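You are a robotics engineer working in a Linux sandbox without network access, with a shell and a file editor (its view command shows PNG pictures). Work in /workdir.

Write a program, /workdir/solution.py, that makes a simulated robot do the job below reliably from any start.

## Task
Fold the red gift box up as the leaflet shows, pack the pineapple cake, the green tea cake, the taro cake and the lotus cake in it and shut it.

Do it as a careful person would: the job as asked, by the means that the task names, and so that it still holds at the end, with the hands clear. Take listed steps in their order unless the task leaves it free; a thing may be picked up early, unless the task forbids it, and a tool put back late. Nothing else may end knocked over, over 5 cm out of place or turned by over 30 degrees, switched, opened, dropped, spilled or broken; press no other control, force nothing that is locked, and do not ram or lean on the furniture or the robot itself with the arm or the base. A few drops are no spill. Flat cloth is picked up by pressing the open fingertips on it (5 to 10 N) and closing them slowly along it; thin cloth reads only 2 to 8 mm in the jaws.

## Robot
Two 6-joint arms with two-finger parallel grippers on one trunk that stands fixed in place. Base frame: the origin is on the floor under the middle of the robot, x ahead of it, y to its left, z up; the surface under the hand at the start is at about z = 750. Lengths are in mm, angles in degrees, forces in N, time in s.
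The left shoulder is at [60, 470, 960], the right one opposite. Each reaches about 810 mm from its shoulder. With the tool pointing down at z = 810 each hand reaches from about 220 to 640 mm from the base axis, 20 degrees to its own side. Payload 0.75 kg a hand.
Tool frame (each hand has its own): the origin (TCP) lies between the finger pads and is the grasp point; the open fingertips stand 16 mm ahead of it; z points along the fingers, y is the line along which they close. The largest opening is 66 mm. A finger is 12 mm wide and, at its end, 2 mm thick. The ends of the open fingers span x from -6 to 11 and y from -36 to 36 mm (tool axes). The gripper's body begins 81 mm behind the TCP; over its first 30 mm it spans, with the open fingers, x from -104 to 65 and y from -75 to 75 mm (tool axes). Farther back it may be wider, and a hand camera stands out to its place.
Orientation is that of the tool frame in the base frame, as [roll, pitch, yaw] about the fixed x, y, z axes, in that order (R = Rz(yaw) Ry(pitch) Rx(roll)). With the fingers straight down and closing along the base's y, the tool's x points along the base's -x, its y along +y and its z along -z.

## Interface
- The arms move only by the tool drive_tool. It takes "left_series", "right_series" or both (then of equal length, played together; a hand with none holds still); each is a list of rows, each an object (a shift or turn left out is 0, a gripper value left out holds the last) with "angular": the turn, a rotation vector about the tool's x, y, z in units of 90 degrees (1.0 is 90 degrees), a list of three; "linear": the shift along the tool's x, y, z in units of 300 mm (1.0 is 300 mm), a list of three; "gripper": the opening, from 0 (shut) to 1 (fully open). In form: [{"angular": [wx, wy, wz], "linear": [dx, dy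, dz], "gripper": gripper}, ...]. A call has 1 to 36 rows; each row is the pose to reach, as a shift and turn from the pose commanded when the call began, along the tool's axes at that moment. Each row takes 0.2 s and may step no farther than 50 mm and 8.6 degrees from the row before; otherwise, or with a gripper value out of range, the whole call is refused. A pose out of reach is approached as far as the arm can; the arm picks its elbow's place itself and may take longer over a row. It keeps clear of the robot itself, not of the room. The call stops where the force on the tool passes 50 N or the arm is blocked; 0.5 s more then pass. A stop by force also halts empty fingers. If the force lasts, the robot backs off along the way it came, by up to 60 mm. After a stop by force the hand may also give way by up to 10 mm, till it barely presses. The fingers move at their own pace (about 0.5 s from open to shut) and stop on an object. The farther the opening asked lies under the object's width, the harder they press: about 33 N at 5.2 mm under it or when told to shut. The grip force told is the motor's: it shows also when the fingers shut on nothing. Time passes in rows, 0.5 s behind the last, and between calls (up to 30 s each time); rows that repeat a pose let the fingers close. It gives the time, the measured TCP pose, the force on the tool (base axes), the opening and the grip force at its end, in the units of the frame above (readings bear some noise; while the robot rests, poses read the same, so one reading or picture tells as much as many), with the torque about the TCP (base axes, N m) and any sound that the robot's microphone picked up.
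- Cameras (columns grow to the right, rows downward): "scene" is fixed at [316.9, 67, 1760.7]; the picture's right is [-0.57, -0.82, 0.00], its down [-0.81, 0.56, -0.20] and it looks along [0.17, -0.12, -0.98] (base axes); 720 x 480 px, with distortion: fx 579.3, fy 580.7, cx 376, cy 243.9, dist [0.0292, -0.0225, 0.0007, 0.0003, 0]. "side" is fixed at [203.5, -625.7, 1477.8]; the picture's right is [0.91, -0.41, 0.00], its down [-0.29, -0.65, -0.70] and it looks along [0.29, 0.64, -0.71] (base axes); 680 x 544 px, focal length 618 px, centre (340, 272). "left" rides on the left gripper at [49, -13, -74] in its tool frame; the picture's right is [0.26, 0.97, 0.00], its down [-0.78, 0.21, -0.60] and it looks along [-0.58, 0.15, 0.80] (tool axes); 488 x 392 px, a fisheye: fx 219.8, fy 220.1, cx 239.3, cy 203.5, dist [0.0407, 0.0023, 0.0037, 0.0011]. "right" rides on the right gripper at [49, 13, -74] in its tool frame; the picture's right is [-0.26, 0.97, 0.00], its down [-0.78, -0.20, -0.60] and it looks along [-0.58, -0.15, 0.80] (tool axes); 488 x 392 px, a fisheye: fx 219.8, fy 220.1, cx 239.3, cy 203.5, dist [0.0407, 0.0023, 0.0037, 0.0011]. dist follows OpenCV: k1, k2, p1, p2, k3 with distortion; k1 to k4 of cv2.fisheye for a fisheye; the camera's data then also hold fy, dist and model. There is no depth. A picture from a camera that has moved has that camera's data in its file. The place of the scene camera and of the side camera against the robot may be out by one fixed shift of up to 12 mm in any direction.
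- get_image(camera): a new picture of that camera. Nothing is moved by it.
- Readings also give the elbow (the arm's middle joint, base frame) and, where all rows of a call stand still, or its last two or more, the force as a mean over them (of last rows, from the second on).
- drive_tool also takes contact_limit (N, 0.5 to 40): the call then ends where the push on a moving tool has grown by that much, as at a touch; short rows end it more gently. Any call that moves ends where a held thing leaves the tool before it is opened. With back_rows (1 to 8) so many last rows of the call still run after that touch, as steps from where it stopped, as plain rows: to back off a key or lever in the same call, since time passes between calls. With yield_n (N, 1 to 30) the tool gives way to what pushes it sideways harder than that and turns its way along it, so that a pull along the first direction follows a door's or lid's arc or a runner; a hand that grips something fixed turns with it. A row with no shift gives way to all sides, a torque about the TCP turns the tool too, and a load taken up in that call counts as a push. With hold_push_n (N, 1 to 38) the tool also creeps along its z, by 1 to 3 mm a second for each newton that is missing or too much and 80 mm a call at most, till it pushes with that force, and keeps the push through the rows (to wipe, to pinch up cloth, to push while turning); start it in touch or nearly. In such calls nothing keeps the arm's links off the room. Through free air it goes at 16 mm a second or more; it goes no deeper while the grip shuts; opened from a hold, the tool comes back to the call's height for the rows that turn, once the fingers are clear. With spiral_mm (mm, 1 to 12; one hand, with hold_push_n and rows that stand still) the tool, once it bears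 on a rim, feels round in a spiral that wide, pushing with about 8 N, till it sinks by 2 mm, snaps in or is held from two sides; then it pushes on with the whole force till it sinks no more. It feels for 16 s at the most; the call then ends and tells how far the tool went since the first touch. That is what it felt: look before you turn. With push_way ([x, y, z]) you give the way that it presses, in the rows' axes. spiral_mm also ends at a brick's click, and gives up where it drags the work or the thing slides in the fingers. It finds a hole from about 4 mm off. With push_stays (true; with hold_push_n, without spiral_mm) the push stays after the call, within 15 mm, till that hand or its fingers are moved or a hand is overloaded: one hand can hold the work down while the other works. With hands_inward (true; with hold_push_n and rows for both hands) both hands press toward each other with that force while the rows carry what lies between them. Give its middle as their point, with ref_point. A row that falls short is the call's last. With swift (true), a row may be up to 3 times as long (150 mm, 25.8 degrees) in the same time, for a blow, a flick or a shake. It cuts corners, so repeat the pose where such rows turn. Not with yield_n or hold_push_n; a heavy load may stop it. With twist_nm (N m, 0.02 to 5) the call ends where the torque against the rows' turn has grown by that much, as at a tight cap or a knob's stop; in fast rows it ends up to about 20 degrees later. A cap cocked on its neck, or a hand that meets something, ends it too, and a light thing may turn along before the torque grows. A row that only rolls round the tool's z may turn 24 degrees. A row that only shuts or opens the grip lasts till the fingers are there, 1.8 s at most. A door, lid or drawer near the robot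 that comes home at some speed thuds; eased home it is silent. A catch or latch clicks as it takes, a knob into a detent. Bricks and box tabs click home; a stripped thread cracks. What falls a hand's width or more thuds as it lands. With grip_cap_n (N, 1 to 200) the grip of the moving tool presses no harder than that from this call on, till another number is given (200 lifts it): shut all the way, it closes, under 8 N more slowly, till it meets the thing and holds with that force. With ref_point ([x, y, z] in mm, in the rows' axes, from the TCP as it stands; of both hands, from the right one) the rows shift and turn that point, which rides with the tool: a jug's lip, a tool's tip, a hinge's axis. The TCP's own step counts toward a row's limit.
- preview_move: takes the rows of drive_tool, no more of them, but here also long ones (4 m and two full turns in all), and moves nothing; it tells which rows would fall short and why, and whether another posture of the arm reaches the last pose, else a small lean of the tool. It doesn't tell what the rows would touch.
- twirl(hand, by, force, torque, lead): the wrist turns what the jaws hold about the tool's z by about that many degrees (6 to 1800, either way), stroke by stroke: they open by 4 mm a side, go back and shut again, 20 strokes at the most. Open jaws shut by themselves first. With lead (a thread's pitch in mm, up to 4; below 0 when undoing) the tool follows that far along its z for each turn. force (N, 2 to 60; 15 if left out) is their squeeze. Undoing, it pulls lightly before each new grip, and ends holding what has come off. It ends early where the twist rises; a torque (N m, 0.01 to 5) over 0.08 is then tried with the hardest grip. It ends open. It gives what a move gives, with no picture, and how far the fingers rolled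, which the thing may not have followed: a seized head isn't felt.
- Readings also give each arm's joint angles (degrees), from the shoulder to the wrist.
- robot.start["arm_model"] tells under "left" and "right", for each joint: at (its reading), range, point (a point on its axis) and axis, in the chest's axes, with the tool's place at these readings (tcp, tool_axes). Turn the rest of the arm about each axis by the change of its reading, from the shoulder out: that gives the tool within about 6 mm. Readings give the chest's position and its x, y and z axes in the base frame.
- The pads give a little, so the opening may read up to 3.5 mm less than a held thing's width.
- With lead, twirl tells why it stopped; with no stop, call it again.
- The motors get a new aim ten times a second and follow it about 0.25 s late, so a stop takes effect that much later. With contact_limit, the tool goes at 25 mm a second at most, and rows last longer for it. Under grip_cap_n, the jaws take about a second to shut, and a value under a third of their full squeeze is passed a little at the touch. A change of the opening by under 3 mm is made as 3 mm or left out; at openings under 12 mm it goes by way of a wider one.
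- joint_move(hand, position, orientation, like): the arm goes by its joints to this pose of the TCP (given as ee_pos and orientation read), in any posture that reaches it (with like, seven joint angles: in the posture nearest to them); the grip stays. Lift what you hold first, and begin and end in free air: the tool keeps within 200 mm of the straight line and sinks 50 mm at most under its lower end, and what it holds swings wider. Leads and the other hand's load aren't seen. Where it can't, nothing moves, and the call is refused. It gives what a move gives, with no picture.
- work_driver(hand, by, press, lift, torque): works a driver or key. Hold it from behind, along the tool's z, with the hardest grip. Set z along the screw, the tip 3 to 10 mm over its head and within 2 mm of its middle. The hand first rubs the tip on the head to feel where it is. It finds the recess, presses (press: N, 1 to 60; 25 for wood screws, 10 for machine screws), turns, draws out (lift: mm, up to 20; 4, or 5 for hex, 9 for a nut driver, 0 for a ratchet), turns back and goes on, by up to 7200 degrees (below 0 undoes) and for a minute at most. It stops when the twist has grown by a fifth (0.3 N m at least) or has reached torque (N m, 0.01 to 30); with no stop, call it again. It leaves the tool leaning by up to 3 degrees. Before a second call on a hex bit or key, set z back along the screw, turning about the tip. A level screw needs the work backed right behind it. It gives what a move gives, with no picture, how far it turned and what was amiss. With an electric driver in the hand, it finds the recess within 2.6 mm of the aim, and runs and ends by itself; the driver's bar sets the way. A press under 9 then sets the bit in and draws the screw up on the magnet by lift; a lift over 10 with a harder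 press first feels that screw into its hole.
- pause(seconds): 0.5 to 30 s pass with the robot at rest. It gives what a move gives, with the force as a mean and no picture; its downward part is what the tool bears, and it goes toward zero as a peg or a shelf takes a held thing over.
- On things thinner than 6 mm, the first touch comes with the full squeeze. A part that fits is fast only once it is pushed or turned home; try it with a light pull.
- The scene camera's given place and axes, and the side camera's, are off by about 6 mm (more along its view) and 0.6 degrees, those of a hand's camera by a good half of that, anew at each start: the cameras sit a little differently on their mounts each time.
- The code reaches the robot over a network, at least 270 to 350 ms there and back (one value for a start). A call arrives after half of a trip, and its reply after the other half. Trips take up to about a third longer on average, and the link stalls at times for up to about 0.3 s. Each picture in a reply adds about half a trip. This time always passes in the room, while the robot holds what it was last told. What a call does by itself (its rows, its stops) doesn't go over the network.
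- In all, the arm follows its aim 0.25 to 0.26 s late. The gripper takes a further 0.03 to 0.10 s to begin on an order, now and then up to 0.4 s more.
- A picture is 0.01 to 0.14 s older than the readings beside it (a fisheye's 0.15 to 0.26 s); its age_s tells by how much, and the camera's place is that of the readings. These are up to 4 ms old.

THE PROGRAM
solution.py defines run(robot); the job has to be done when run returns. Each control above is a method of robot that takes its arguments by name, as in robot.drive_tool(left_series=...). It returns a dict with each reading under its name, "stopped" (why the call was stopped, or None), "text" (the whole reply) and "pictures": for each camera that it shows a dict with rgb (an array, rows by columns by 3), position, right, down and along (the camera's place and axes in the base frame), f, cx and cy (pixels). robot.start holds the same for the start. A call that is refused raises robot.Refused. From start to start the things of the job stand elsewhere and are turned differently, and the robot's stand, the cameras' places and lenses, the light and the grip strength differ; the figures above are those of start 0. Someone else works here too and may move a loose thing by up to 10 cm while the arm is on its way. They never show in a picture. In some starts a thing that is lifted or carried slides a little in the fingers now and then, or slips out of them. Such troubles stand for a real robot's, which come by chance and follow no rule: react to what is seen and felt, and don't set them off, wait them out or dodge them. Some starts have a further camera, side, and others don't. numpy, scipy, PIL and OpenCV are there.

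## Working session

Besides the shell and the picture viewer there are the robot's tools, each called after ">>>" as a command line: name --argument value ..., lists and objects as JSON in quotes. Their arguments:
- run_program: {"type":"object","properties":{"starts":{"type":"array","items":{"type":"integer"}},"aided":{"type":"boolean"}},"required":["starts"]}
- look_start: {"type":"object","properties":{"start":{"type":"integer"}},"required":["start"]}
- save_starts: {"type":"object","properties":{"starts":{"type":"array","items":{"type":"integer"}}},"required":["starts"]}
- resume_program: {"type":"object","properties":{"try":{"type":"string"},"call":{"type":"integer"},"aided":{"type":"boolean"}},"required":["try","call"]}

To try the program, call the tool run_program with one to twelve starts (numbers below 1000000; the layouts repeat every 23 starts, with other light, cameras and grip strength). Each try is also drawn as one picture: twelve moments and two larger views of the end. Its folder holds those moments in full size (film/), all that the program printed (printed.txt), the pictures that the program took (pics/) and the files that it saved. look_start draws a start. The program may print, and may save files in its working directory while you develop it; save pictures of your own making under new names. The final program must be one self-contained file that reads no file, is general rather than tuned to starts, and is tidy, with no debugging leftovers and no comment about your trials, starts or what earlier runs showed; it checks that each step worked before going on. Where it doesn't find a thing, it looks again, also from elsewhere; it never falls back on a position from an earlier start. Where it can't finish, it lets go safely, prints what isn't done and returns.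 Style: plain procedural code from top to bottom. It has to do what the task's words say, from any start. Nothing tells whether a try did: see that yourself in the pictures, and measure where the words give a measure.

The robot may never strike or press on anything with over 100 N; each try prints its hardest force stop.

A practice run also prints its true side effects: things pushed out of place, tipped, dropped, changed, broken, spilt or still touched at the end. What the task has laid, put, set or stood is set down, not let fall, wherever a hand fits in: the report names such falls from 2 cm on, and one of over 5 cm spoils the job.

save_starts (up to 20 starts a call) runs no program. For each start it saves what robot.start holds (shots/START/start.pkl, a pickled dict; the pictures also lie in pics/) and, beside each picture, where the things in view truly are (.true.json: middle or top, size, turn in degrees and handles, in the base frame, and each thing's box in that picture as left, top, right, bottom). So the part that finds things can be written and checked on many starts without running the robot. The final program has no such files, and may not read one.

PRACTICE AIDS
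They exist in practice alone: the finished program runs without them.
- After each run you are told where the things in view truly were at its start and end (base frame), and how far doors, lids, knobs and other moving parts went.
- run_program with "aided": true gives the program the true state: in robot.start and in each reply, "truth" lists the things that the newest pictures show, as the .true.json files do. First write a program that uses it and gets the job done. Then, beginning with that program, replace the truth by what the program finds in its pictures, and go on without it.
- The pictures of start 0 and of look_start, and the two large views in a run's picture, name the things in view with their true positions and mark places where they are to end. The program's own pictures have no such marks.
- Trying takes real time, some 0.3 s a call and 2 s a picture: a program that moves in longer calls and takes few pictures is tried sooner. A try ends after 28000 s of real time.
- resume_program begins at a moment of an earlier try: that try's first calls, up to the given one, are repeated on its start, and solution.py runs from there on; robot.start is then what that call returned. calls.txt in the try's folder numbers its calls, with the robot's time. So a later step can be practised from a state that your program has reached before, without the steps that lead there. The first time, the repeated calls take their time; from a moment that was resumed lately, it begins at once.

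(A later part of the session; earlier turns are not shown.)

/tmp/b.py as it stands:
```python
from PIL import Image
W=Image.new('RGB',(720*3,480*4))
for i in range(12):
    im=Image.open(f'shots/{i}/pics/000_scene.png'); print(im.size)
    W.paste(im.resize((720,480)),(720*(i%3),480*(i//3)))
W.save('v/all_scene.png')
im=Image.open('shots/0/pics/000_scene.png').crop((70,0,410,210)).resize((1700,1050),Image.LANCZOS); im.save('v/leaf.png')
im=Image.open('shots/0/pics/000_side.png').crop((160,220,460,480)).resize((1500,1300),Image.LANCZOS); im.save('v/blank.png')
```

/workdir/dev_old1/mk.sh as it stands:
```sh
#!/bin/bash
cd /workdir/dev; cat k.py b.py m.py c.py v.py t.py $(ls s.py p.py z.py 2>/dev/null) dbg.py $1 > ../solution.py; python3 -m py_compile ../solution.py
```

```bash
cd /workdir/dev && ls && cat p.py
```

```text
an1.py
an10.py
an11.py
an12.py
an13.py
an14.py
an15.py
an16.py
an2.py
an3.py
an4.py
an5.py
an6.py
an7.py
an8.py
an9.py
b.py
c.py
chk.sh
common.py
dbg.py
e1.py
e10.py
e11.py
e11_side_ok.py
e12.py
e13.py
e14.py
e15.py
e16.py
e17.py
e18.py
e19.py
e2.py
e20.py
e21.py
e22.py
e23.py
e24.py
e25.py
e26.py
e27.py
e3.py
e4.py
e5.py
e6.py
e7.py
e8.py
e9.py
ed.py
geo.py
k.py
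l.py
l.sh
l_v1.py
l_v2.py
lint.py
m.py
mk.sh
mock.py
mont.py
p.py
pk.sh
r.sh
ref.npy
s.py
s.sh
s_v1.py
s_v2.py
s_y3.py
sd.py
t.py
t_v1.py
v.py
z.py


# ---------------------------------------------------------------- the cakes

FACES = [(54.0, 33.0, 22.0), (54.0, 22.0, 33.0), (33.0, 22.0, 54.0)]


def patch(pic, frame, half):
    """Logarithm of the picture on a frame's xy plane, one cell a millimetre."""
    X, Y = np.mgrid[-half:half + 1, -half:half + 1]
    at = project(pic, apply(inv(pic["pose"]) @ frame, np.stack([X, Y, 0 * X], -1))).astype(np.float32)
    return np.log(cv2.remap(redness(pic)[1], at[..., 0], at[..., 1], cv2.INTER_LINEAR, borderMode=cv2.BORDER_REPLICATE) + 0.1)


def fit_face(pic, xy, size, reach=22):
    """The best match of a carton's top face near a place: sharpness of its four edges, and its pose."""
    a, b, half = int(size[0]), int(size[1]), reach + 32

    def match(yaw):
        frame = level(*xy, STATE["box"][2, 3] + size[2], np.radians(yaw))
        image = cv2.GaussianBlur(patch(pic, frame, half), (0, 0), 0.8)
        ends = np.linalg.norm(cv2.blur(np.gradient(image, axis=0), (b - 4 | 1, 1)), axis=2)
        sides = np.linalg.norm(cv2.blur(np.gradient(image, axis=1), (1, a - 4 | 1)), axis=2)
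        edges = [np.roll(ends, k, 0) for k in (a // 2, a // 2 - a)] + [np.roll(sides, k, 1) for k in (b // 2, b // 2 - b)]
        score = (4 / np.sum(1 / (np.array(edges) + 1e-6), 0))[32:-32, 32:-32]
        i, j = np.unravel_index(np.argmax(score), score.shape)
        return score[i, j], yaw, frame @ shift(i - reach + a % 2 / 2, j - reach + b % 2 / 2, 0)

    yaw = max(map(match, range(0, 180, 5)), key=FIRST)[1]
    return max(map(match, range(yaw - 3, yaw + 4)), key=FIRST)[::2]


def tint(pic, top, size):
    """Colour of a top face against the table round it: red and blue over green, and brightness."""
    image = patch(pic, top, 55)
    a, b = int(size[0] / 2) - 3, int(size[1] / 2) - 3
    ring = np.vstack([image[0], image[-1], image[:, 0], image[:, -1]])
    table = np.median(ring[ring.min(1) >= np.median(ring.min(1))], 0)
    r, g, b = np.mean(image[55 - a:56 + a, 55 - b:56 + b], (0, 1)) - table
    return np.array([r - g, b - g, g])


TINTS = {"pineapple": (0.16, -0.92), "green tea": (-0.29, -0.38), "taro": (0.16, 0.33), "lotus": (0.06, -0.045)}


def check_cake(pic, name, xy, reach=22):
    """The named cake near a place in a picture: the sharpness of its edges, its top face and its size; None if it isn't there."""
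    found = []
    for size in FACES:
        sharpness, top = fit_face(pic, xy, size, reach)
        colour = tint(pic, top, size)
        odd = np.log(complex(*colour[:2]) / complex(*TINTS[name]) + 1e-9)
        if sharpness > 0.015 and abs(odd.real) < 1.1 and abs(odd.imag) < 0.55 and colour[2] > -1.1:
            found.append((sharpness * (1 if size == FACES[0] else 0.6), top, size))
    return max(found, key=FIRST, default=None)


def confirm_cake(pics, name, xy):
    """Like check_cake, for the fit that the other pictures bear out best, and with the sum of their sharpness."""
    fits = sorted(filter(None, (check_cake(pic, name, xy, 14) for pic in pics)), key=FIRST)
    backed = [(sum(sharpness for sharpness, T, faces in fits[:i] if faces == size and alike(T, top, 9)), top, size)
              for i, (_, top, size) in enumerate(fits)]
    return max(backed, key=FIRST, default=(0, None, None))


def alike(A, B, within):
    """Whether two poses of a cake's top face are nearly the same."""
    return np.linalg.norm((A - B)[:2, 3]) < within and abs(A[:2, 0] @ B[:2, 0]) > 0.975


def spot_cakes(pics):
    """For each cake, the places where the pictures agree on a blot of its tint, the likeliest first."""
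    sums, count = dict.fromkeys(TINTS, 0), 0.3
    for pic in pics:
        red, even = (from_above(pic, image, STATE["box"][2, 3] + 18, 3.0) for image in redness(pic))
        seen = even.max(2) > 0.35
        card = cv2.dilate(cv2.erode(np.uint8(red > 0.2), np.ones((4, 4))), np.ones((11, 11))) > 0
        chroma = np.log((even[..., ::2] + 0.1) / (even[..., 1:2] + 0.1)) * (seen & ~card)[..., None]
        table = [cv2.medianBlur(np.uint8(np.clip(128 + 400 * chroma[..., k], 0, 255)), 35) / 400 - 0.32 for k in (0, 1)]
        for name, colour in TINTS.items():
            share = (chroma[..., 0] - table[0] + 1j * (chroma[..., 1] - table[1])) / complex(*colour)
            blot = np.clip(share.real - 0.7 * np.abs(share.imag), -1, 1) * (seen & ~card) * np.where(np.abs(share) < 6, 1, -1)
            sums[name] += seen * (cv2.blur(blot, (11, 11)) - 2 * np.abs(cv2.blur(blot, (35, 35))))
        count += seen
    places = {}
    for name in TINTS:
        score = cv2.GaussianBlur(sums[name] / count, (0, 0), 1.5)
        peaks = np.argwhere((score == cv2.dilate(score, np.ones((21, 21)))) & (score > 0.1))
        spots = [3.0 * at - [0, 750] for at in sorted(peaks, key=lambda at: -score[tuple(at)])]
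        places[name] = [xy for xy in spots if 200 < xy[0] < 760 and abs(xy[1]) < 650][:4]
    return places


def find_cakes(names):
    """Look the table over, from other places if need be, till the named cakes are found."""
    pics, missing = [], list(names)
    for waists, enough in (((35, 0), 0.08), ((-20, 55), 0.07), ((15, 70), 0.03)):
        for waist in waists:
            for hands in ([HANDS] if waist < 40 else [HANDS[:1], HANDS[1:]]):
                rows = {hand: swing(hand, np.r_[np.radians(waist) * (hand in hands), HOME[1:]], 66) for hand in HANDS}
                send({hand: rows[hand] + rows[hand][-1:] for hand in HANDS})
                pics += [snap(name) for name in hands + tuple(STATE["fixed"])]
        places = spot_cakes(pics)
        for name in list(missing):
            support, *fit = max((confirm_cake(pics, name, xy) for xy in places[name]), key=FIRST, default=[0])
            if support > enough:
                STATE["cakes"][name] = fit
                missing.remove(name)
        if not missing:
            return pics
    raise Trouble("not found: " + ", ".join(missing))


def choose_grasp(top, size, packing):
    """The hand and the fingertips' pose on a cake; for packing upright and on its ends."""
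    choices = []
    for hand in HANDS:
        for quarter in (1, 3) if packing else range(4):
            for tilt in (0,) if packing else (0, 15, -15, 30, -30, 40, -40):
                grasp = shift(0, 0, -5) @ turn(2, quarter * np.pi / 2) @ turn(1, np.radians(180 + tilt)) @ shift(0, 0, 5 if packing else 9)
                T = top @ grasp
                if (all(reachable(hand, shift(6, -6 * SIDE[hand], z) @ T) for z in (0, 45)) and reachable(hand, T @ shift(0, 0, -80))
                        and apply(T, HAND_CORNERS[HAND_CORNERS[:, 2] < 0])[:, 2].min() > STATE["box"][2, 3] + 32):
                    q = joints_for(hand, T)
                    choices.append((abs(tilt) / 15 + quarter % 2 + abs(q[5]) / 2 - SIDE[hand] * top[1, 3] / 100, hand, grasp))
    return min(choices, key=FIRST)[1:] if choices else None


def pick(name, packing):
    """Go over a cake, look at it from there, and take it gently; gives the hand and its grasp."""
    for _ in range(5):
        top, size = STATE["cakes"][name]
        choice = choose_grasp(top, size, packing)
        if choice is None:
            raise Trouble("the %s cake is out of reach" % name)
        hand, grasp = choice
        above = top @ grasp @ shift(0, 0, -80)
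        send({hand: swing(hand, joints_for(hand, above), 66), other(hand): swing(other(hand), HOME)})
        settle(hand, 2)
        fit = check_cake(snap(hand), name, top[:2, 3])
        if fit is None:
            find_cakes([name])
            continue
        STATE["cakes"][name] = fit[1:]
        seen = fit[1] @ turn(2, np.pi * (fit[1][:2, 0] @ top[:2, 0] < 0))
        if fit[2] == size and alike(seen, top, 12):
            break
    else:
        raise Trouble("the %s cake doesn't stay in its place" % name)
    move(hand, seen @ grasp @ shift(0, 0, -28))
    settle(hand)
    move(hand, seen @ grasp, speed=40)
    settle(hand)
    move(hand, grip=0, grip_cap_n=4.5)
    STATE["carrying"] = hand, seen @ grasp
    move(hand, shift(0, 0, 34) @ seen @ grasp, speed=60)
    if abs(STATE["reply"][hand + "_grip_width"] - np.abs(grasp[:2, 1]) @ size[:2]) > 6:
        raise Trouble("the %s cake isn't in the fingers" % name)
    return hand, grasp


def in_the_way(xy, margin=0):
    """Whether a cake there would be met by the blank on its way, or by the hands at work."""
    start, goal = ((T @ MIDDLE)[:2, 3] for T in (STATE["box"], STATE["bench"]))
    return min(np.linalg.norm(np.linspace(start, goal, 12) - xy, axis=1) - np.linspace(265, 290, 12)) < margin


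def park(name):
    """Set a cake down on a free place beside the work, within easy reach."""
    hand, grasp = pick(name, False)
    start, size = ARM[hand]["aim"] @ inv(grasp), STATE["cakes"][name][1]
    others = [top[:2, 3] for key, (top, _) in STATE["cakes"].items() if key != name]
    spots = [np.array([x, SIDE[hand] * y]) for x in range(340, 521, 30) for y in range(300, 581, 35)]
    spots = [xy for xy in spots if not in_the_way(xy, 30) and on_table(xy, 60) and all(np.linalg.norm(xy - p) > 105 for p in others)]
    for xy in sorted(spots, key=lambda xy: xy[0] + abs(xy[1])):
        for spin in np.radians([0, 30, -30, 60, -60, 90, -90, 120, -120]):
            path = [shift(*(t * (xy - start[:2, 3])), 0) @ start @ turn(2, t * spin) for t in np.linspace(0, 1, 9)]
            goal = shift(0, 0, -34) @ path[-1]
            if all(reachable(hand, T @ grasp) for T in path + [goal]) and reachable(hand, goal @ grasp @ shift(0, 0, -65)):
                move(hand, *[T @ grasp for T in path], speed=140)
                move(hand, goal @ grasp, speed=40)
                STATE["cakes"][name], STATE["carrying"] = (goal, size), None
                return release(hand, 66)
    move(hand, shift(0, 0, -34) @ start @ grasp, speed=40)
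    raise Trouble("there is no free place for the %s cake" % name)


def pack(name, u, v):
    """Set a cake down on the floor of the box."""
    if choose_grasp(*STATE["cakes"][name], True) is None:
        park(name)
    hand = choose_grasp(*STATE["cakes"][name], True)[0]
    goal = level(STATE["bench"][0, 3] + 10, 45 * SIDE[hand], STATE["box"][2, 3], np.pi / 2)
    if not reachable(hand, tool([u - 12 * SIDE[hand], v, 90], -UP, [0, 1, 0])):
        bring(goal)
        look()
    hand, grasp = pick(name, True)
    size = STATE["cakes"][name][1]
    goals = [STATE["box"] @ level(u, v, CARD + size[2], yaw) @ grasp for yaw in (0, np.pi)]
    goal = min(goals, key=lambda T: T[0, 0])
    over = shift(0, 0, 70) @ goal
    near = shift(0, SIDE[hand] * 190 - (goal - STATE["box"])[1, 3], 0)
    move(hand, *straight(hand, near @ shift(0, 0, 32) @ goal), near @ over, over, speed=140)
    settle(hand)
    move(hand, shift(0, 0, 26) @ goal, speed=60)
    settle(hand)
    move(hand, goal, speed=30)
    STATE["cakes"][name], STATE["carrying"] = (goal @ inv(grasp), size), None
    move(hand, grip=size[0] + 7)
    move(hand, shift(0, 0, 20) @ goal, speed=40)
    move(hand, over, near @ over, grip_cap_n=200)
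```

```bash
cd /workdir/dev && cat z.py && cat an16.py && cat chk.sh mk.sh r.sh
```

```text
# ---------------------------------------------------------------- the job

def attempt(step, *args):
    """Do a step; where it goes wrong, let go and say so."""
    try:
        step(*args)
        return True
    except (Trouble, STATE["robot"].Refused) as why:
        print("%s: %s" % (step.__name__, why))
        recover()
        return False


def find_blank():
    for _ in range(3):
        STATE["box"] = max((search_blank(snap(name), 750) for name in STATE["fixed"]), key=FIRST)[1]
        STATE.update(views=[], places=[])
        good = survey()
        if min(good[hand] for hand in HANDS) >= 4:
            return
    raise Trouble("the flat box isn't found")


def clear_bench():
    """Choose the place to work at, and set the cakes that lie in the way aside."""
    find_table(find_cakes(TINTS))
    x = next(x for x in range(int(np.clip((STATE["box"] @ MIDDLE)[0, 3] - 25, 362, 405)), 600, 5) if on_table((x, 0), 65))
    lid = np.sign(STATE["box"][1, 1])
    STATE["bench"] = level(x, -30 * lid, STATE["box"][2, 3], np.pi * (lid < 0))
    for _ in range(10):
        names = [name for name, (top, _) in STATE["cakes"].items() if in_the_way(top[:2, 3])]
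        if not names:
            return
        name = min(names, key=lambda name: STATE["cakes"][name][0][0, 3])
        if not attempt(park, name):
            find_cakes([name])
    raise Trouble("the cakes can't be moved out of the way")


def away(goal):
    """How far the box is from a pose."""
    return np.linalg.norm(untwist(inv(goal) @ STATE["box"]) * [1, 1, 1, 200, 200, 200])


def place_blank():
    """Drag the blank to the bench; where the fingertips slip on it, push it by its edge."""
    step, fallback = drag_blank, push_blank
    look()
    for _ in range(16):
        before = STATE["box"]
        if away(STATE["bench"]) < 34:
            return
        done = attempt(step, STATE["bench"])
        expected = away(before)
        look()
        if not done or away(before) < 0.35 * expected:
            step, fallback = fallback, step
    raise Trouble("the flat box doesn't slide into place")


def work_front(hand, s):
    hold(other(hand), 28 * s, 30, 40)
    if STATE["folds"]["front"] < 15:
        pry(hand, crease("front", 28 * s), 53, 65)
        let_go(hand, 40)
    else:
        press_front_wall(hand, 165)
    let_go(other(hand))


def work_back(hand, s):
    if STATE["folds"]["back"] + STATE["folds"]["lid"] < 17:
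        hold(other(hand), 0, -12, 15)
        pry(hand, crease("lid"), 151, 70)
        let_go(hand, 40)
    else:
        hold(other(hand), 40 * s, -14, 15)
        press_back_wall(hand, 172)
    let_go(other(hand))


def raise_walls():
    s = np.sign(STATE["box"][1, 1])
    behind, before = HANDS[::int(s)]
    for _ in range(5):
        attempt(work_front, before, s)
        look("front", "fear+", "fear-")
        if STATE["folds"]["front"] > 65:
            break
    else:
        raise Trouble("the front wall doesn't stay up")
    for _ in range(5):
        attempt(work_back, behind, s)
        look("back lid", "tuck", "bear+", "bear-")
        if STATE["folds"]["back"] > 62:
            break
    else:
        raise Trouble("the back wall doesn't stay up")


def face_box():
    """See that the box stands between the arms with its lid toward the robot."""
    goal = level(max(407, STATE["bench"][0, 3]), 0, STATE["box"][2, 3], np.pi / 2)
    for limit in (17, 22, 26, 30):
        if away(goal) < limit:
            return
        attempt(turn_box, goal)
        look()
    raise Trouble("the box doesn't turn")


def work_ears(hand, names):
    hold(other(hand), -32 * SIDE[hand], 0)
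    for name in names:
        fold_ear(hand, name)
    let_go(other(hand))


def fold_ears(hand, n):
    for _ in range(4):
        names = [name for name in ("fear" + n, "bear" + n) if STATE["folds"][name] < 70]
        if not names:
            return
        face_box()
        attempt(work_ears, hand, names)
        look("front", "back", *names)
    raise Trouble("the ears don't stay in")


def work_side(hand, n):
    holder, far = other(hand), "+-"[n == "+"]
    angles = [STATE["folds"][name + n] for name in ("outer", "top", "inner")]
    if angles[0] < 25:
        hold(holder, -32 * SIDE[hand], 0)
        if sum(angles) < 12:
            pry(hand, crease("inner" + n) @ shift(-3, 0, 0), 54.2, 76)
            let_go(hand, 40)
        elif sum(angles) < 28:
            raise_side(hand, n)
        else:
            lift_side(hand, n)
        let_go(holder)
    elif STATE["folds"]["outer" + far] > 80:
        hold(holder, -38 * SIDE[hand], -18, 20)
        roll_side(hand, n)
        step_back(holder)
        latch_side(hand, n)
    else:
        roll_side(hand, n, hold_ears(holder, far))
        latch_side(hand, n)


def fold_side(hand, n):
    names = [name + n for name in ("outer", "top", "inner", "fear", "bear")]
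    for _ in range(9):
        face_box()
        STATE["heard"] = []
        attempt(work_side, hand, n)
        if not STATE["heard"]:
            STATE["folds"]["top" + n] = min(35, STATE["folds"]["top" + n])
        look("outer%s inner%s" % (n, n), "front", "back")
        if STATE["heard"] and STATE["folds"]["outer" + n] > 80:
            STATE["folds"].update(dict.fromkeys(names, 90))
            STATE["loose"] -= set(names)
            return
    raise Trouble("a side wall doesn't click in")


def pack_cakes():
    look()
    names = sorted(TINTS, key=lambda name: STATE["cakes"][name][0][1, 3])
    for name, (u, v) in zip(names, ((-30, -17), (-30, 25), (30, -17), (30, 25))):
        for _ in range(4):
            if attempt(pack, name, u, v):
                break
            find_cakes([name])
        else:
            raise Trouble("the %s cake isn't packed" % name)
        look()


def fold_flaps():
    goal = level(max(430, STATE["bench"][0, 3]), 25, STATE["box"][2, 3], np.pi / 2)
    for _ in range(10):
        folds = STATE["folds"]
        wings = [(hand, name) for hand, name in zip(HANDS, ("wing+", "wing-")) if folds[name] < 72]
        if away(goal) > 25:
            attempt(bring, goal)
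            look()
        elif wings and folds["tuck"] < 25:
            attempt(work_wing, *wings[0])
            look("lid", wings[0][1])
        elif folds["tuck"] < 35:
            attempt(work_tuck)
            look("lid tuck")
        else:
            return
    raise Trouble("the lid's flaps don't stay folded")


def shut_lid():
    for _ in range(4):
        fold_flaps()
        pressed = attempt(work_lid)
        look("lid tuck")
        if pressed and STATE["folds"]["lid"] > 78:
            return
    raise Trouble("the lid doesn't stay shut")


def run(robot):
    job = [("find the flat box", find_blank), ("find the cakes and make room", clear_bench), ("bring the flat box to hand", place_blank),
           ("raise the front and back walls", raise_walls),
           ("turn the left ears in", fold_ears, "left", "+"), ("turn the right ears in", fold_ears, "right", "-"),
           ("roll the left side wall in", fold_side, "left", "+"), ("roll the right side wall in", fold_side, "right", "-"),
           ("press the side walls home", press_tops), ("pack the cakes", pack_cakes), ("shut the lid", shut_lid)]
    begin(robot)
    while job and attempt(*job[0][1:]):
        job.pop(0)
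    if job:
        print("Not done: %s." % "; ".join(map(FIRST, job)))
    else:
        print("The box is folded, packed and shut.")
import pickle,sys,glob
exec(''.join(open(f+'.py').read() for f in 'kbmcvtsplz'))
cv2.setNumThreads(1)
def score_map(pic,xy,size,yaw,mode,reach=22):
    a, b, half = int(size[0]), int(size[1]), reach + 32
    frame = level(*xy, STATE["box"][2, 3] + size[2], np.radians(yaw))
    image0 = cv2.GaussianBlur(patch(pic, frame, half), (0, 0), 0.8)
    out=[]
    for lum,seg in mode:
        image=image0-(1-lum)*image0.mean(2,keepdims=True)
        la,lb=(a-4)//seg|1,(b-4)//seg|1
        ends = np.linalg.norm(cv2.blur(np.gradient(image, axis=0), (lb, 1)), axis=2)
        sides = np.linalg.norm(cv2.blur(np.gradient(image, axis=1), (1, la)), axis=2)
        offs=np.arange(seg)-(seg-1)/2
        edges = [np.roll(ends, (k,int(round(o*lb))), (0,1)) for k in (a // 2, a // 2 - a) for o in offs] + [np.roll(sides, (int(round(o*la)),k), (0,1)) for k in (b // 2, b // 2 - b) for o in offs]
        out.append((len(edges) / np.sum(1 / (np.array(edges) + 1e-6), 0))[32:-32, 32:-32])
    return frame,out
modes=[(1,1),(.2,1),(.2,2),(.1,1),(.1,2),(0,1),(0,2)]
res=[]
files=sorted(glob.glob('/workdir/runs/0[89]*/near*.pkl'))
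for k,f in enumerate(files):
    pic,name,xy,B,T=pickle.load(open(f,'rb')); STATE['box']=B
    t=T.get(name+' cake')
    if not t or np.abs(np.array(t['centre'][:2])-xy).max()>16 or (name!='lotus' and k%4): continue
    good=np.zeros(len(modes)); bad=np.zeros(len(modes)); err=np.zeros(len(modes))
    for size in FACES:
      for yaw in range(0,180,5):
        fr,maps=score_map(pic,xy,size,yaw,modes)
        X,Y=np.mgrid[-22:23,-22:23]; P=apply(fr,np.stack([X,Y+.5,0*X],-1))[...,:2]
        d=np.linalg.norm(P-t['centre'][:2],axis=2)
        ok=(d<8)&(abs((yaw-t['yaw']+90)%180-90)<12)&(size==FACES[0])
        for i,m in enumerate(maps):
            m=m*(1 if size==FACES[0] else .6)
            if (m*ok).max()>good[i]: good[i]=(m*ok).max(); err[i]=d.ravel()[(m*ok).argmax()]
            bad[i]=max(bad[i],(m*~((d<11)&(abs((yaw-t['yaw']+90)%180-90)<12)&(size==FACES[0]))).max())
    if (good/bad)[4]<1.2: print(f[14:],name,t['centre'],t.get('size'),t.get('tilt'),(good/bad).round(2),err.round(1)[4])
    res.append((name,good,good/bad,err))
np.set_printoptions(suppress=True,linewidth=200,precision=3)
for g in (lambda n:n=='lotus',lambda n:n!='lotus'):
    R=[r for r in res if g(r[0])]; print(len(R))
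    print('score min',np.min([r[1] for r in R],0)); print('ratio',np.percentile([r[2] for r in R],[0,10,50],axis=0)); print('err',np.percentile([r[3] for r in R],[50,100],axis=0))
#!/bin/bash
cd /workdir/dev; ./mk.sh e24.py; python3 lint.py; python3 mock.py | grep -i "trouble\|error\|EXC\|line " | head; ./mk.sh ${1:-e12.py}
#!/bin/bash
cd /workdir/dev; cat k.py b.py m.py c.py v.py t.py $(ls -U s.py p.py l.py z.py 2>/dev/null) dbg.py $1 > ../solution.py; python3 -m py_compile ../solution.py
#!/bin/bash
# short log of one run dir: r.sh 081_start2 [width]
cat /workdir/runs/$1/log.txt | grep -v "^look\|near\|CHECKP\|   ! .*stopped\|^> survey" | sed 's/^#\([0-9]*\) look:/#\1/' | awk '/^>>/{printf "%s ",$0;next}{print}' | sed 's/>> //g; s/  */ /g' | cut -c1-${2:-190} | head -90
```

```bash
cd /workdir/dev && cat k.py b.py m.py
```

```text
import contextlib
import itertools
import operator
import re

import numpy as np
import cv2
from scipy.optimize import least_squares
from scipy.spatial.transform import Rotation as Rot

HANDS = ("left", "right")
SIDE = {"left": 1.0, "right": -1.0}
UPPER, FORE, WRIST = np.hypot(60.0, 300.0), 300.0, 199.7
BEND = np.arctan2(60.0, 300.0)
FIRST = operator.itemgetter(0)


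def unit(v):
    v = np.asarray(v, float)
    return v / np.linalg.norm(v)


def turn(axis, angle):
    """Homogeneous turn by angle (radians) about axis 0, 1 or 2."""
    i, j = (axis + 1) % 3, (axis + 2) % 3
    T = np.eye(4)
    T[i, i] = T[j, j] = np.cos(angle)
    T[j, i] = np.sin(angle)
    T[i, j] = -T[j, i]
    return T


def shift(x, y, z):
    T = np.eye(4)
    T[:3, 3] = x, y, z
    return T


def pose(R, p):
    T = np.eye(4)
    T[:3, :3], T[:3, 3] = R, p
    return T


def twist(v):
    return pose(cv2.Rodrigues(np.array(v[3:6], float))[0], v[:3])


def untwist(T):
    return np.r_[T[:3, 3], Rot.from_matrix(T[:3, :3]).as_rotvec()]


def inv(T):
    return pose(T[:3, :3].T, -T[:3, :3].T @ T[:3, 3])


def apply(T, P):
    return np.asarray(P, float) @ T[:3, :3].T + T[:3, 3]


def links(hand, q):
    """Frames after each of the six joints, then the tool frame."""
    s = SIDE[hand]
    out = [shift(60, 470 * s, 959.9) @ turn(2, -s * q[0])]
    out.append(out[-1] @ turn(1, q[1]))
    out.append(out[-1] @ shift(60, 0, 300) @ turn(1, q[2]))
    out.append(out[-1] @ turn(2, -s * q[3]))
    out.append(out[-1] @ shift(0, 0, FORE) @ turn(1, q[4]))
    out.append(out[-1] @ turn(2, -s * q[5]))
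    out.append(out[-1] @ shift(0, 0, WRIST))
    return out


def solve_joints(hand, T):
    """Joint angles for a tool pose, elbow up and wrist bent down; None if out of reach."""
    s = SIDE[hand]
    w = apply(T, [0, 0, -WRIST]) - [60, 470 * s, 959.9]
    d = np.linalg.norm(w)
    if d > UPPER + FORE - 0.5:
        return None
    q0 = -s * np.arctan2(w[1], w[0])
    q1 = np.arctan2(np.hypot(w[0], w[1]), w[2]) - np.arccos((UPPER ** 2 + d * d - FORE ** 2) / (2 * UPPER * d)) - BEND
    q2 = np.arccos((d * d - UPPER ** 2 - FORE ** 2) / (2 * UPPER * FORE)) + BEND
    M = (turn(2, -s * q0) @ turn(1, q1 + q2))[:3, :3].T @ T[:3, :3]
    return np.array([q0, q1, q2, -s * np.arctan2(M[1, 2], M[0, 2]), np.arccos(np.clip(M[2, 2], -1, 1)),
                     -s * np.arctan2(M[2, 1], -M[2, 0])])


def read_pose(reply, hand):
    return pose(Rot.from_euler("xyz", reply[hand + "_orientation"], degrees=True).as_matrix(), reply[hand + "_ee_pos"])


def read_joints(reply, hand):
    return np.radians(np.delete(reply[hand + "_joint angles"], 2))


def camera_pose(pic):
    R = Rot.from_matrix(np.c_[pic["right"], pic["down"], pic["along"]]).as_matrix()
    return pose(R, pic["position"])


def project(pic, P):
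    """Pixels of points given in the camera's own axes."""
    x, y, z = P[..., 0], P[..., 1], P[..., 2]
    k = pic.get("dist")
    if pic.get("model") == "fisheye":
        r = np.hypot(x, y) + 1e-9
        t = np.arctan2(r, z)
        g = t * np.polyval([k[3], k[2], k[1], k[0], 1], t * t) / r
        a, b = x * g, y * g
    else:
        z = np.maximum(z, 1.0)
        a, b = x / z, y / z
        if k is not None:
            r2 = np.minimum(a * a + b * b, 1.5)
            g = np.polyval([k[4], k[1], k[0], 1], r2)
            a, b = (a * g + 2 * k[2] * a * b + k[3] * (r2 + 2 * a * a),
                    b * g + k[2] * (r2 + 2 * b * b) + 2 * k[3] * a * b)
    return np.stack([pic["cx"] + pic["f"] * a, pic["cy"] + pic.get("fy", pic["f"]) * b], -1)


# ---------------------------------------------------------------- the box

def mirrored(half):
    return half + [(-u, v) for u, v in half[::-1]]


def make_panels():
    """name -> (parent, axis of the crease, its sense, its place, outline in the flat blank)."""
    notch = [(11 * np.sin(a), -107 + 11 * np.cos(a)) for a in np.radians([10, 30, 50, 70, 90])]
    panels = {
        "floor": (None, 0, 0, 0, mirrored([(88.3, -54), (88.3, 54)])),
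        "front": ("floor", 0, -1, -54, mirrored(notch + [(85, -107), (85, -54)])),
        "back": ("floor", 0, 1, 54, mirrored([(85, 54), (85, 107)])),
        "lid": ("back", 0, 1, 107, mirrored([(77, 107), (77, 211.4)])),
        "tuck": ("lid", 0, 1, 211.4, mirrored([(72, 211.4), (72, 238), (69.7, 246), (65, 252.5), (58, 256.7), (50, 258)])),
    }
    ear = [(85, 56), (131, 57), (135, 61), (135, 88.5), (110, 103), (85, 104.5)]
    wing = [(77, 108.5), (89, 113), (99, 121), (110, 135), (120.5, 154), (120.5, 189.5), (77, 204.5)]
    for s, n in ((1, "+"), (-1, "-")):
        for name, parent, at, outline in (
                ("outer", "floor", 88.3, [(88.3, -55), (142, -55), (142, 55), (88.3, 55)]),
                ("top", "outer" + n, 141.3, [(141.3, -51), (148.1, -51), (148.1, 51), (141.3, 51)]),
                ("inner", "top" + n, 148.1, [(148.1, -51), (199.3, -48), (199.3, 48), (148.1, 51)]),
                ("fear", "front", 85, [(u, -v) for u, v in ear[::-1]]),
                ("bear", "back", 85, ear),
                ("wing", "lid", 77, wing)):
            panels[name + n] = (parent, 1, -s, s * at, [(s * u, v) for u, v in outline[::s]])
    return panels


PANELS = make_panels()
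FLAT = dict.fromkeys(PANELS, 0.0)
CARD = 3.0


def panel_frames(folds):
    """Where each panel of the flat blank lies in the box's frame, for fold angles in degrees."""
    frames = {}
    for name, (parent, axis, sense, at, _) in PANELS.items():
        if parent is None:
            frames[name] = np.eye(4)
            continue
        p = np.array([at * axis, at * (1 - axis), CARD / 2])
        frames[name] = frames[parent] @ shift(*p) @ turn(axis, sense * np.radians(folds[name])) @ shift(*-p)
    return frames


def make_rims():
    """name -> points along the panel's outline and the outward direction at each."""
    rims = {}
    for name, panel in PANELS.items():
        corners = np.array(panel[4], float)
        points, normals, dense = [], [], []
        for a, b in zip(corners, np.roll(corners, -1, 0)):
            n = max(1, int(np.linalg.norm(b - a) / 5))
            d = unit(b - a)
            points += [np.r_[a + (b - a) * (i + 0.5) / n, 0] for i in range(n)]
            dense += [np.r_[a + (b - a) * i / n, 0] for i in range(n)]
            normals += [[d[1], -d[0], 0]] * n
        rims[name] = np.array(points), np.array(normals), np.array(dense)
    return rims


RIMS = make_rims()


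def silhouette(pic, view, folds):
    """Rim points of the model that lie on its outline in the picture: panel, point, pixel, outward direction."""
    frames = panel_frames(folds)
    h, w = pic["rgb"].shape[:2]
    mask = np.zeros((h, w), np.uint8)
    names, points, pixels, normals = [], [], [], []
    for name, (P, N, dense) in RIMS.items():
        T = view @ frames[name]
        for z in (0, CARD / 2, CARD):
            cv2.fillPoly(mask, [np.round(project(pic, apply(T, dense + [0, 0, z])) * 8).astype(np.int32)], 1, shift=3)
        low, high = project(pic, apply(T, P)), project(pic, apply(T, P + [0, 0, CARD]))
        along = project(pic, apply(T, P + np.cross([0, 0, 1], N))) - low
        n = np.c_[along[:, 1], -along[:, 0]] / (np.linalg.norm(along, axis=1)[:, None] + 1e-9)
        n *= np.sign(np.sum(n * (project(pic, apply(T, P + N)) - low), 1))[:, None]
        upper = np.sum((high - low) * n, 1) > 0
        names += [name] * len(P)
        points.append(P + np.outer(upper, [0, 0, CARD]))
        pixels.append(np.where(upper[:, None], high, low))
        normals.append(n)
    names, points, pixels, normals = np.array(names), np.vstack(points), np.vstack(pixels), np.vstack(normals)
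    keep = np.all((pixels > 6) & (pixels < [w - 7, h - 7]), 1)
    for step in (2, 4):
        at = np.clip(np.round(pixels + step * normals).astype(int), 0, [w - 1, h - 1])
        keep &= mask[at[:, 1], at[:, 0]] == 0
    return names[keep], points[keep], pixels[keep], normals[keep], mask


def redness(pic):
    """How much of each pixel is red card (0 to 1), and its brightness against the table's."""
    if "red" not in pic:
        rgb = cv2.GaussianBlur(pic["rgb"].astype(np.float32), (0, 0), 0.7)
        low = rgb.min(2)
        pale = rgb[(low > 0.55 * rgb.max(2)) & (low > 0.7 * np.percentile(low, 98))]
        rgb /= np.median(pale, 0) if len(pale) > 50 else 160.0
        rest = np.maximum(rgb[..., 1], 0.5 * (rgb[..., 1] + rgb[..., 2]))
        pic["even"] = rgb
        pic["red"] = (rgb[..., 0] - rest) / (rgb[..., 0] + rest + 0.15)
    return pic["red"], pic["even"]


def find_edges(pic, pixels, normals, reach):
    """For each outline point, how far outward the card really ends; NaN where that isn't seen."""
    red, even = redness(pic)
    steps = np.arange(-reach - 3, reach + 3.01, 0.5)
    at = (pixels[:, None] + steps[None, :, None] * normals[:, None]).astype(np.float32)
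    r = cv2.remap(red, at[..., 0], at[..., 1], cv2.INTER_LINEAR)
    g = cv2.remap(even[..., 1], at[..., 0], at[..., 1], cv2.INTER_LINEAR)
    slope = g[:, 7:-5] - g[:, 5:-7]
    good = (r[:, 1:-11] > 0.2) & (r[:, 11:-1] < 0.14) & (g[:, 11:-1] > 0.55) & (slope > 0.04)
    good &= (slope >= g[:, 8:-4] - g[:, 6:-6]) & (slope >= g[:, 6:-6] - g[:, 4:-8])
    best = np.argmin(np.where(good, np.abs(steps[6:-6]) - 10 * slope, 1e3), 1)
    rows = np.arange(len(pixels))
    a, b, c = (g[rows, best + 7 + k] - g[rows, best + 5 + k] for k in (-1, 0, 1))
    fine = 0.25 * (a - c) / np.minimum(a - 2 * b + c, -1e-6)
    return np.where(good[rows, best], steps[6:-6][best] + np.clip(fine, -0.5, 0.5), np.nan)


# ---------------------------------------------------------------- moving the arms

TIP = shift(2.5, 0, 16)
MASSES = [(1, 0.79, [20, 0, 226]), (2, 0.32, [0, 0, 106]), (3, 0.41, [0, 0, 251]), (4, 0.12, [0, 0, 47]),
          (5, 0.85, [-17, 0, 109])]
STIFFNESS = np.array([75.0, 340.0, 270.0, 70.0, 90.0, 15.0])
SAG = np.radians([0, 0.145, 0.09, 0.4, 0.3, 0])
DRAG = np.radians([0.16, 0.33, 0.42, 0.2, 0.2, 0.25])
DRAG_BY_LOAD = np.radians([0, 0.058, 0, 0, 0, 0])
HOME = np.radians([10, -5, 95, 0, 80, 0])
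LOWEST = np.radians([-100, -95, 16, -160, 7, -165])
HIGHEST = np.radians([120, 67, 170, 160, 120, 165])

STATE = {}
ARM = {}


class Trouble(Exception):
    """A step could not be done."""


def jacobian(hand, q, point=None, frames=None):
    """Shift (mm) and turn of a point on the arm for each radian of each joint."""
    frames = frames or links(hand, q)
    point = (frames[6] @ TIP)[:3, 3] if point is None else point
    lines = np.array([frames[i][:3, 1] if i in (1, 2, 4) else -SIDE[hand] * frames[i][:3, 2] for i in range(6)])
    return np.c_[np.cross(lines, point - np.array([F[:3, 3] for F in frames[:6]])), lines].T


def weight_torque(hand, q):
    frames = links(hand, q)
    return sum(-9.81e-3 * mass * jacobian(hand, q, apply(frames[k], at), frames)[2] * (np.arange(6) <= k)
               for k, mass, at in MASSES)


def tip_pose(hand, q=None):
    """Where the fingertips truly are."""
    arm = ARM[hand]
    return arm["base"] @ links(hand, (arm["q"] if q is None else q) + arm["offsets"])[6] @ TIP


def joints_for(hand, T):
    q = solve_joints(hand, inv(ARM[hand]["base"]) @ T @ inv(TIP))
    if q is None or np.any(q < LOWEST) or np.any(q > HIGHEST):
        raise Trouble("a place is out of the %s hand's reach %s" % (hand, q is not None and np.degrees(q)))
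    return q - ARM[hand]["offsets"]


def note(reply):
    STATE["reply"] = reply
    for hand in HANDS:
        q = read_joints(reply, hand)
        miss = read_pose(reply, hand)[:3, 3] - links(hand, q)[6][:3, 3]
        J = jacobian(hand, q)[:3]
        ARM[hand]["q"] = q + J.T @ np.linalg.solve(J @ J.T + 1e4 * np.eye(3), miss)
    return reply


def jump(hand, q):
    """Go to a posture by the joints. This also makes the commanded pose known again."""
    T = links(hand, q)[6]
    note(STATE["robot"].joint_move(hand=hand, position=T[:3, 3].tolist(),
                                   orientation=Rot.from_matrix(T[:3, :3]).as_euler("xyz", degrees=True).tolist()))
    ARM[hand].update(command=T, wanted=q, aim=tip_pose(hand, q), lean=np.zeros(6), trim=np.zeros(6), force=np.zeros(3),
                     guessed=False)


def command_for(hand, T, force):
    """The pose to command so that the soft arm, with its sag and friction, gets to T and pushes there."""
    arm = ARM[hand]
    q = joints_for(hand, T)
    load = weight_torque(hand, q)
    arm["lean"] = np.clip(arm["lean"] + (q - arm["wanted"]) / np.radians(0.1), -1, 1)
    arm.update(wanted=q, aim=T, force=force)
    push = jacobian(hand, q)[:3].T @ force / 1000 / STIFFNESS
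    return links(hand, q - SAG * load + arm["lean"] * (DRAG + DRAG_BY_LOAD * np.abs(load)) + push + arm["trim"])[6]


def blend(A, B, t):
    step = untwist(inv(A) @ B)
    return A @ twist(step * t)


def send(commands, **options):
    """Play lists of (commanded pose, opening), one list a hand. Card that gives way in the jaws doesn't end them."""
    count = max(len(rows) for rows in commands.values())
    queue = [{hand: rows[min(i, len(rows) - 1)] for hand, rows in commands.items()} for i in range(count)]
    while queue:
        part, series = [], {hand + "_series": [] for hand in queue[0]}
        last = {hand: ARM[hand]["command"] for hand in queue[0]}
        while queue and len(part) < 36:
            steps = [untwist(inv(last[hand]) @ queue[0][hand][0]) for hand in last]
            n = 1 + int(max(max(np.linalg.norm(v[:3]) / 45, np.linalg.norm(v[3:]) / np.radians(8)) for v in steps))
            row = {hand: (blend(last[hand], T, 1 / n), grip) for hand, (T, grip) in queue[0].items()}
            ways = {hand: untwist(inv(ARM[hand]["command"]) @ row[hand][0]) / np.repeat([300, np.pi / 2], 3) for hand in last}
            if max(np.linalg.norm(v.reshape(2, 3), axis=1).max() for v in ways.values()) > 0.97:
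                break
            for hand, v in ways.items():
                series[hand + "_series"].append({"linear": v[:3].tolist(), "angular": v[3:].tolist(), "gripper": float(row[hand][1] / 66)})
                last[hand] = row[hand][0]
            part.append(row)
            queue = queue[n == 1:]
        reply = note(STATE["robot"].drive_tool(**series, **options))
        STATE["heard"] += [line for line in reply["text"].splitlines() if "click" in line]
        for hand in last:
            ARM[hand]["command"], ARM[hand]["grip"] = part[-1][hand]
        if reply["stopped"]:
            held = {hand: (arm["command"], arm["grip"]) for hand, arm in ARM.items()}
            for hand, arm in ARM.items():
                arm.update(command=links(hand, arm["q"] - SAG * weight_torque(hand, arm["q"]))[6], guessed=True)
            slip = re.search(r"row (\d+).*held thing left", reply["stopped"])
            if STATE["carrying"] or not slip:
                raise Trouble(reply["stopped"])
            queue = [{**held, **row} for row in part[int(slip[1]) - 1:] + queue]


def route(hand, poses, speed=100, grip=None, force=(0, 0, 0)):
    """Commands along straight lines through the given fingertip poses, at a speed in mm/s."""
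    arm = ARM[hand]
    poses = [arm["aim"]] + list(poses)
    steps = [untwist(inv(A) @ B) for A, B in zip(poses, poses[1:])]
    ends = np.cumsum([max(np.linalg.norm(v[:3]), 120 * np.linalg.norm(v[3:]), 1e-6) for v in steps])
    n = max(2, int(np.ceil(ends[-1] / (0.2 * speed))))
    marks = np.linspace(0, ends[-1], n + 1)[1:]
    if ends[-1] / n > 5:
        marks = np.r_[marks[:-1], ends[-1] - np.array([0.35, 0.08, 0]) * ends[-1] / n]
    before, rows = arm["force"], []
    for k, t in enumerate(np.interp(marks, np.r_[0, ends], np.arange(len(poses)))):
        i = min(int(t), len(steps) - 1)
        push = before + (np.asarray(force) - before) * min(1, (k + 1) / 2)
        rows.append((command_for(hand, blend(poses[i], poses[i + 1], t - i), push), arm["grip"] if grip is None else grip))
    return rows


def move(hand, *poses, speed=100, grip=None, force=(0, 0, 0), **options):
    send({hand: route(hand, poses or [ARM[hand]["aim"]], speed, grip, force)}, **options)


def settle(hand, within=1.0):
    """In free air, work off what friction has left between the fingertips and their aim."""
    arm = ARM[hand]
    for _ in range(3):
        if np.linalg.norm(tip_pose(hand)[:3, 3] - arm["aim"][:3, 3]) < within:
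            break
        miss = arm["wanted"] - arm["q"]
        off = np.abs(miss) * np.linalg.norm(jacobian(hand, arm["q"])[:3], axis=0) > 0.4 * within
        behind = off & (miss * arm["lean"] > 0) & (np.abs(arm["lean"]) > 0.9)
        arm["trim"] = np.clip(arm["trim"] + np.where(behind, miss, 0), -0.01, 0.01)
        arm["lean"] = np.where(off, np.sign(miss), arm["lean"])
        move(hand)


def swing(hand, q, grip=None):
    """Commands that take the arm to a posture by its joints."""
    start = ARM[hand]["wanted"]
    n = 1 + int(np.max(np.abs(q - start)) / np.radians(5))
    ARM[hand]["trim"] = np.zeros(6)
    return route(hand, [tip_pose(hand, start + (q - start) * (i + 1) / n) for i in range(n)], 170, grip)


def straight(hand, T):
    """Poses on the straight line to T, turned the way round that the wrist can go."""
    ends = ARM[hand]["aim"][:3, 3], T[:3, 3]
    postures = np.linspace(ARM[hand]["wanted"], joints_for(hand, T), 9)
    return [pose(tip_pose(hand, q)[:3, :3], p) for q, p in zip(postures, np.linspace(*ends, 9))]


def recover():
    """Let go, draw both hands back from whatever they touch, and take up the home posture."""
    for hand in HANDS:
        ARM[hand].update(wanted=ARM[hand]["q"], aim=tip_pose(hand), force=np.zeros(3))
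    if STATE["carrying"]:
        (hand, T), STATE["carrying"] = STATE["carrying"], None
        with contextlib.suppress(Trouble, STATE["robot"].Refused):
            if STATE["reply"][hand + "_grip_width"] > 15:
                move(hand, shift(0, 0, 75 + (T - tip_pose(hand))[2, 3]) @ tip_pose(hand))
                move(hand, *straight(hand, shift(0, 0, 75) @ T), T)
    widths = {hand: STATE["reply"][hand + "_grip_width"] for hand in HANDS}
    for back in (0, 70):
        for hand in HANDS:
            with contextlib.suppress(Trouble, STATE["robot"].Refused):
                T = ARM[hand]["aim"]
                if T[2, 3] < 960:
                    move(hand, shift(0, 0, 2 + back / 3) @ T @ shift(0, 0, -back), grip=min(66, widths[hand] + 22) * (widths[hand] > 0.7))
    for hand in HANDS:
        jump(hand, HOME)
    send({hand: swing(hand, HOME, 66) for hand in HANDS}, grip_cap_n=200)


def begin(robot):
    STATE.update(robot=robot, heard=[], fixed={}, views=[], folds=dict(FLAT), loose=set(), cakes={}, carrying=None)
    for hand in HANDS:
        mount = inv(read_pose(robot.start, hand) @ TIP) @ camera_pose(robot.start["pictures"][hand])
        ARM[hand] = dict(base=np.eye(4), offsets=np.zeros(6), given_mount=mount, mount=mount, grip=66.0)
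    for name in ("scene", "side"):
        if name in robot.start["pictures"]:
            STATE["fixed"][name] = camera_pose(robot.start["pictures"][name])
    for hand in HANDS:
        jump(hand, HOME)
```

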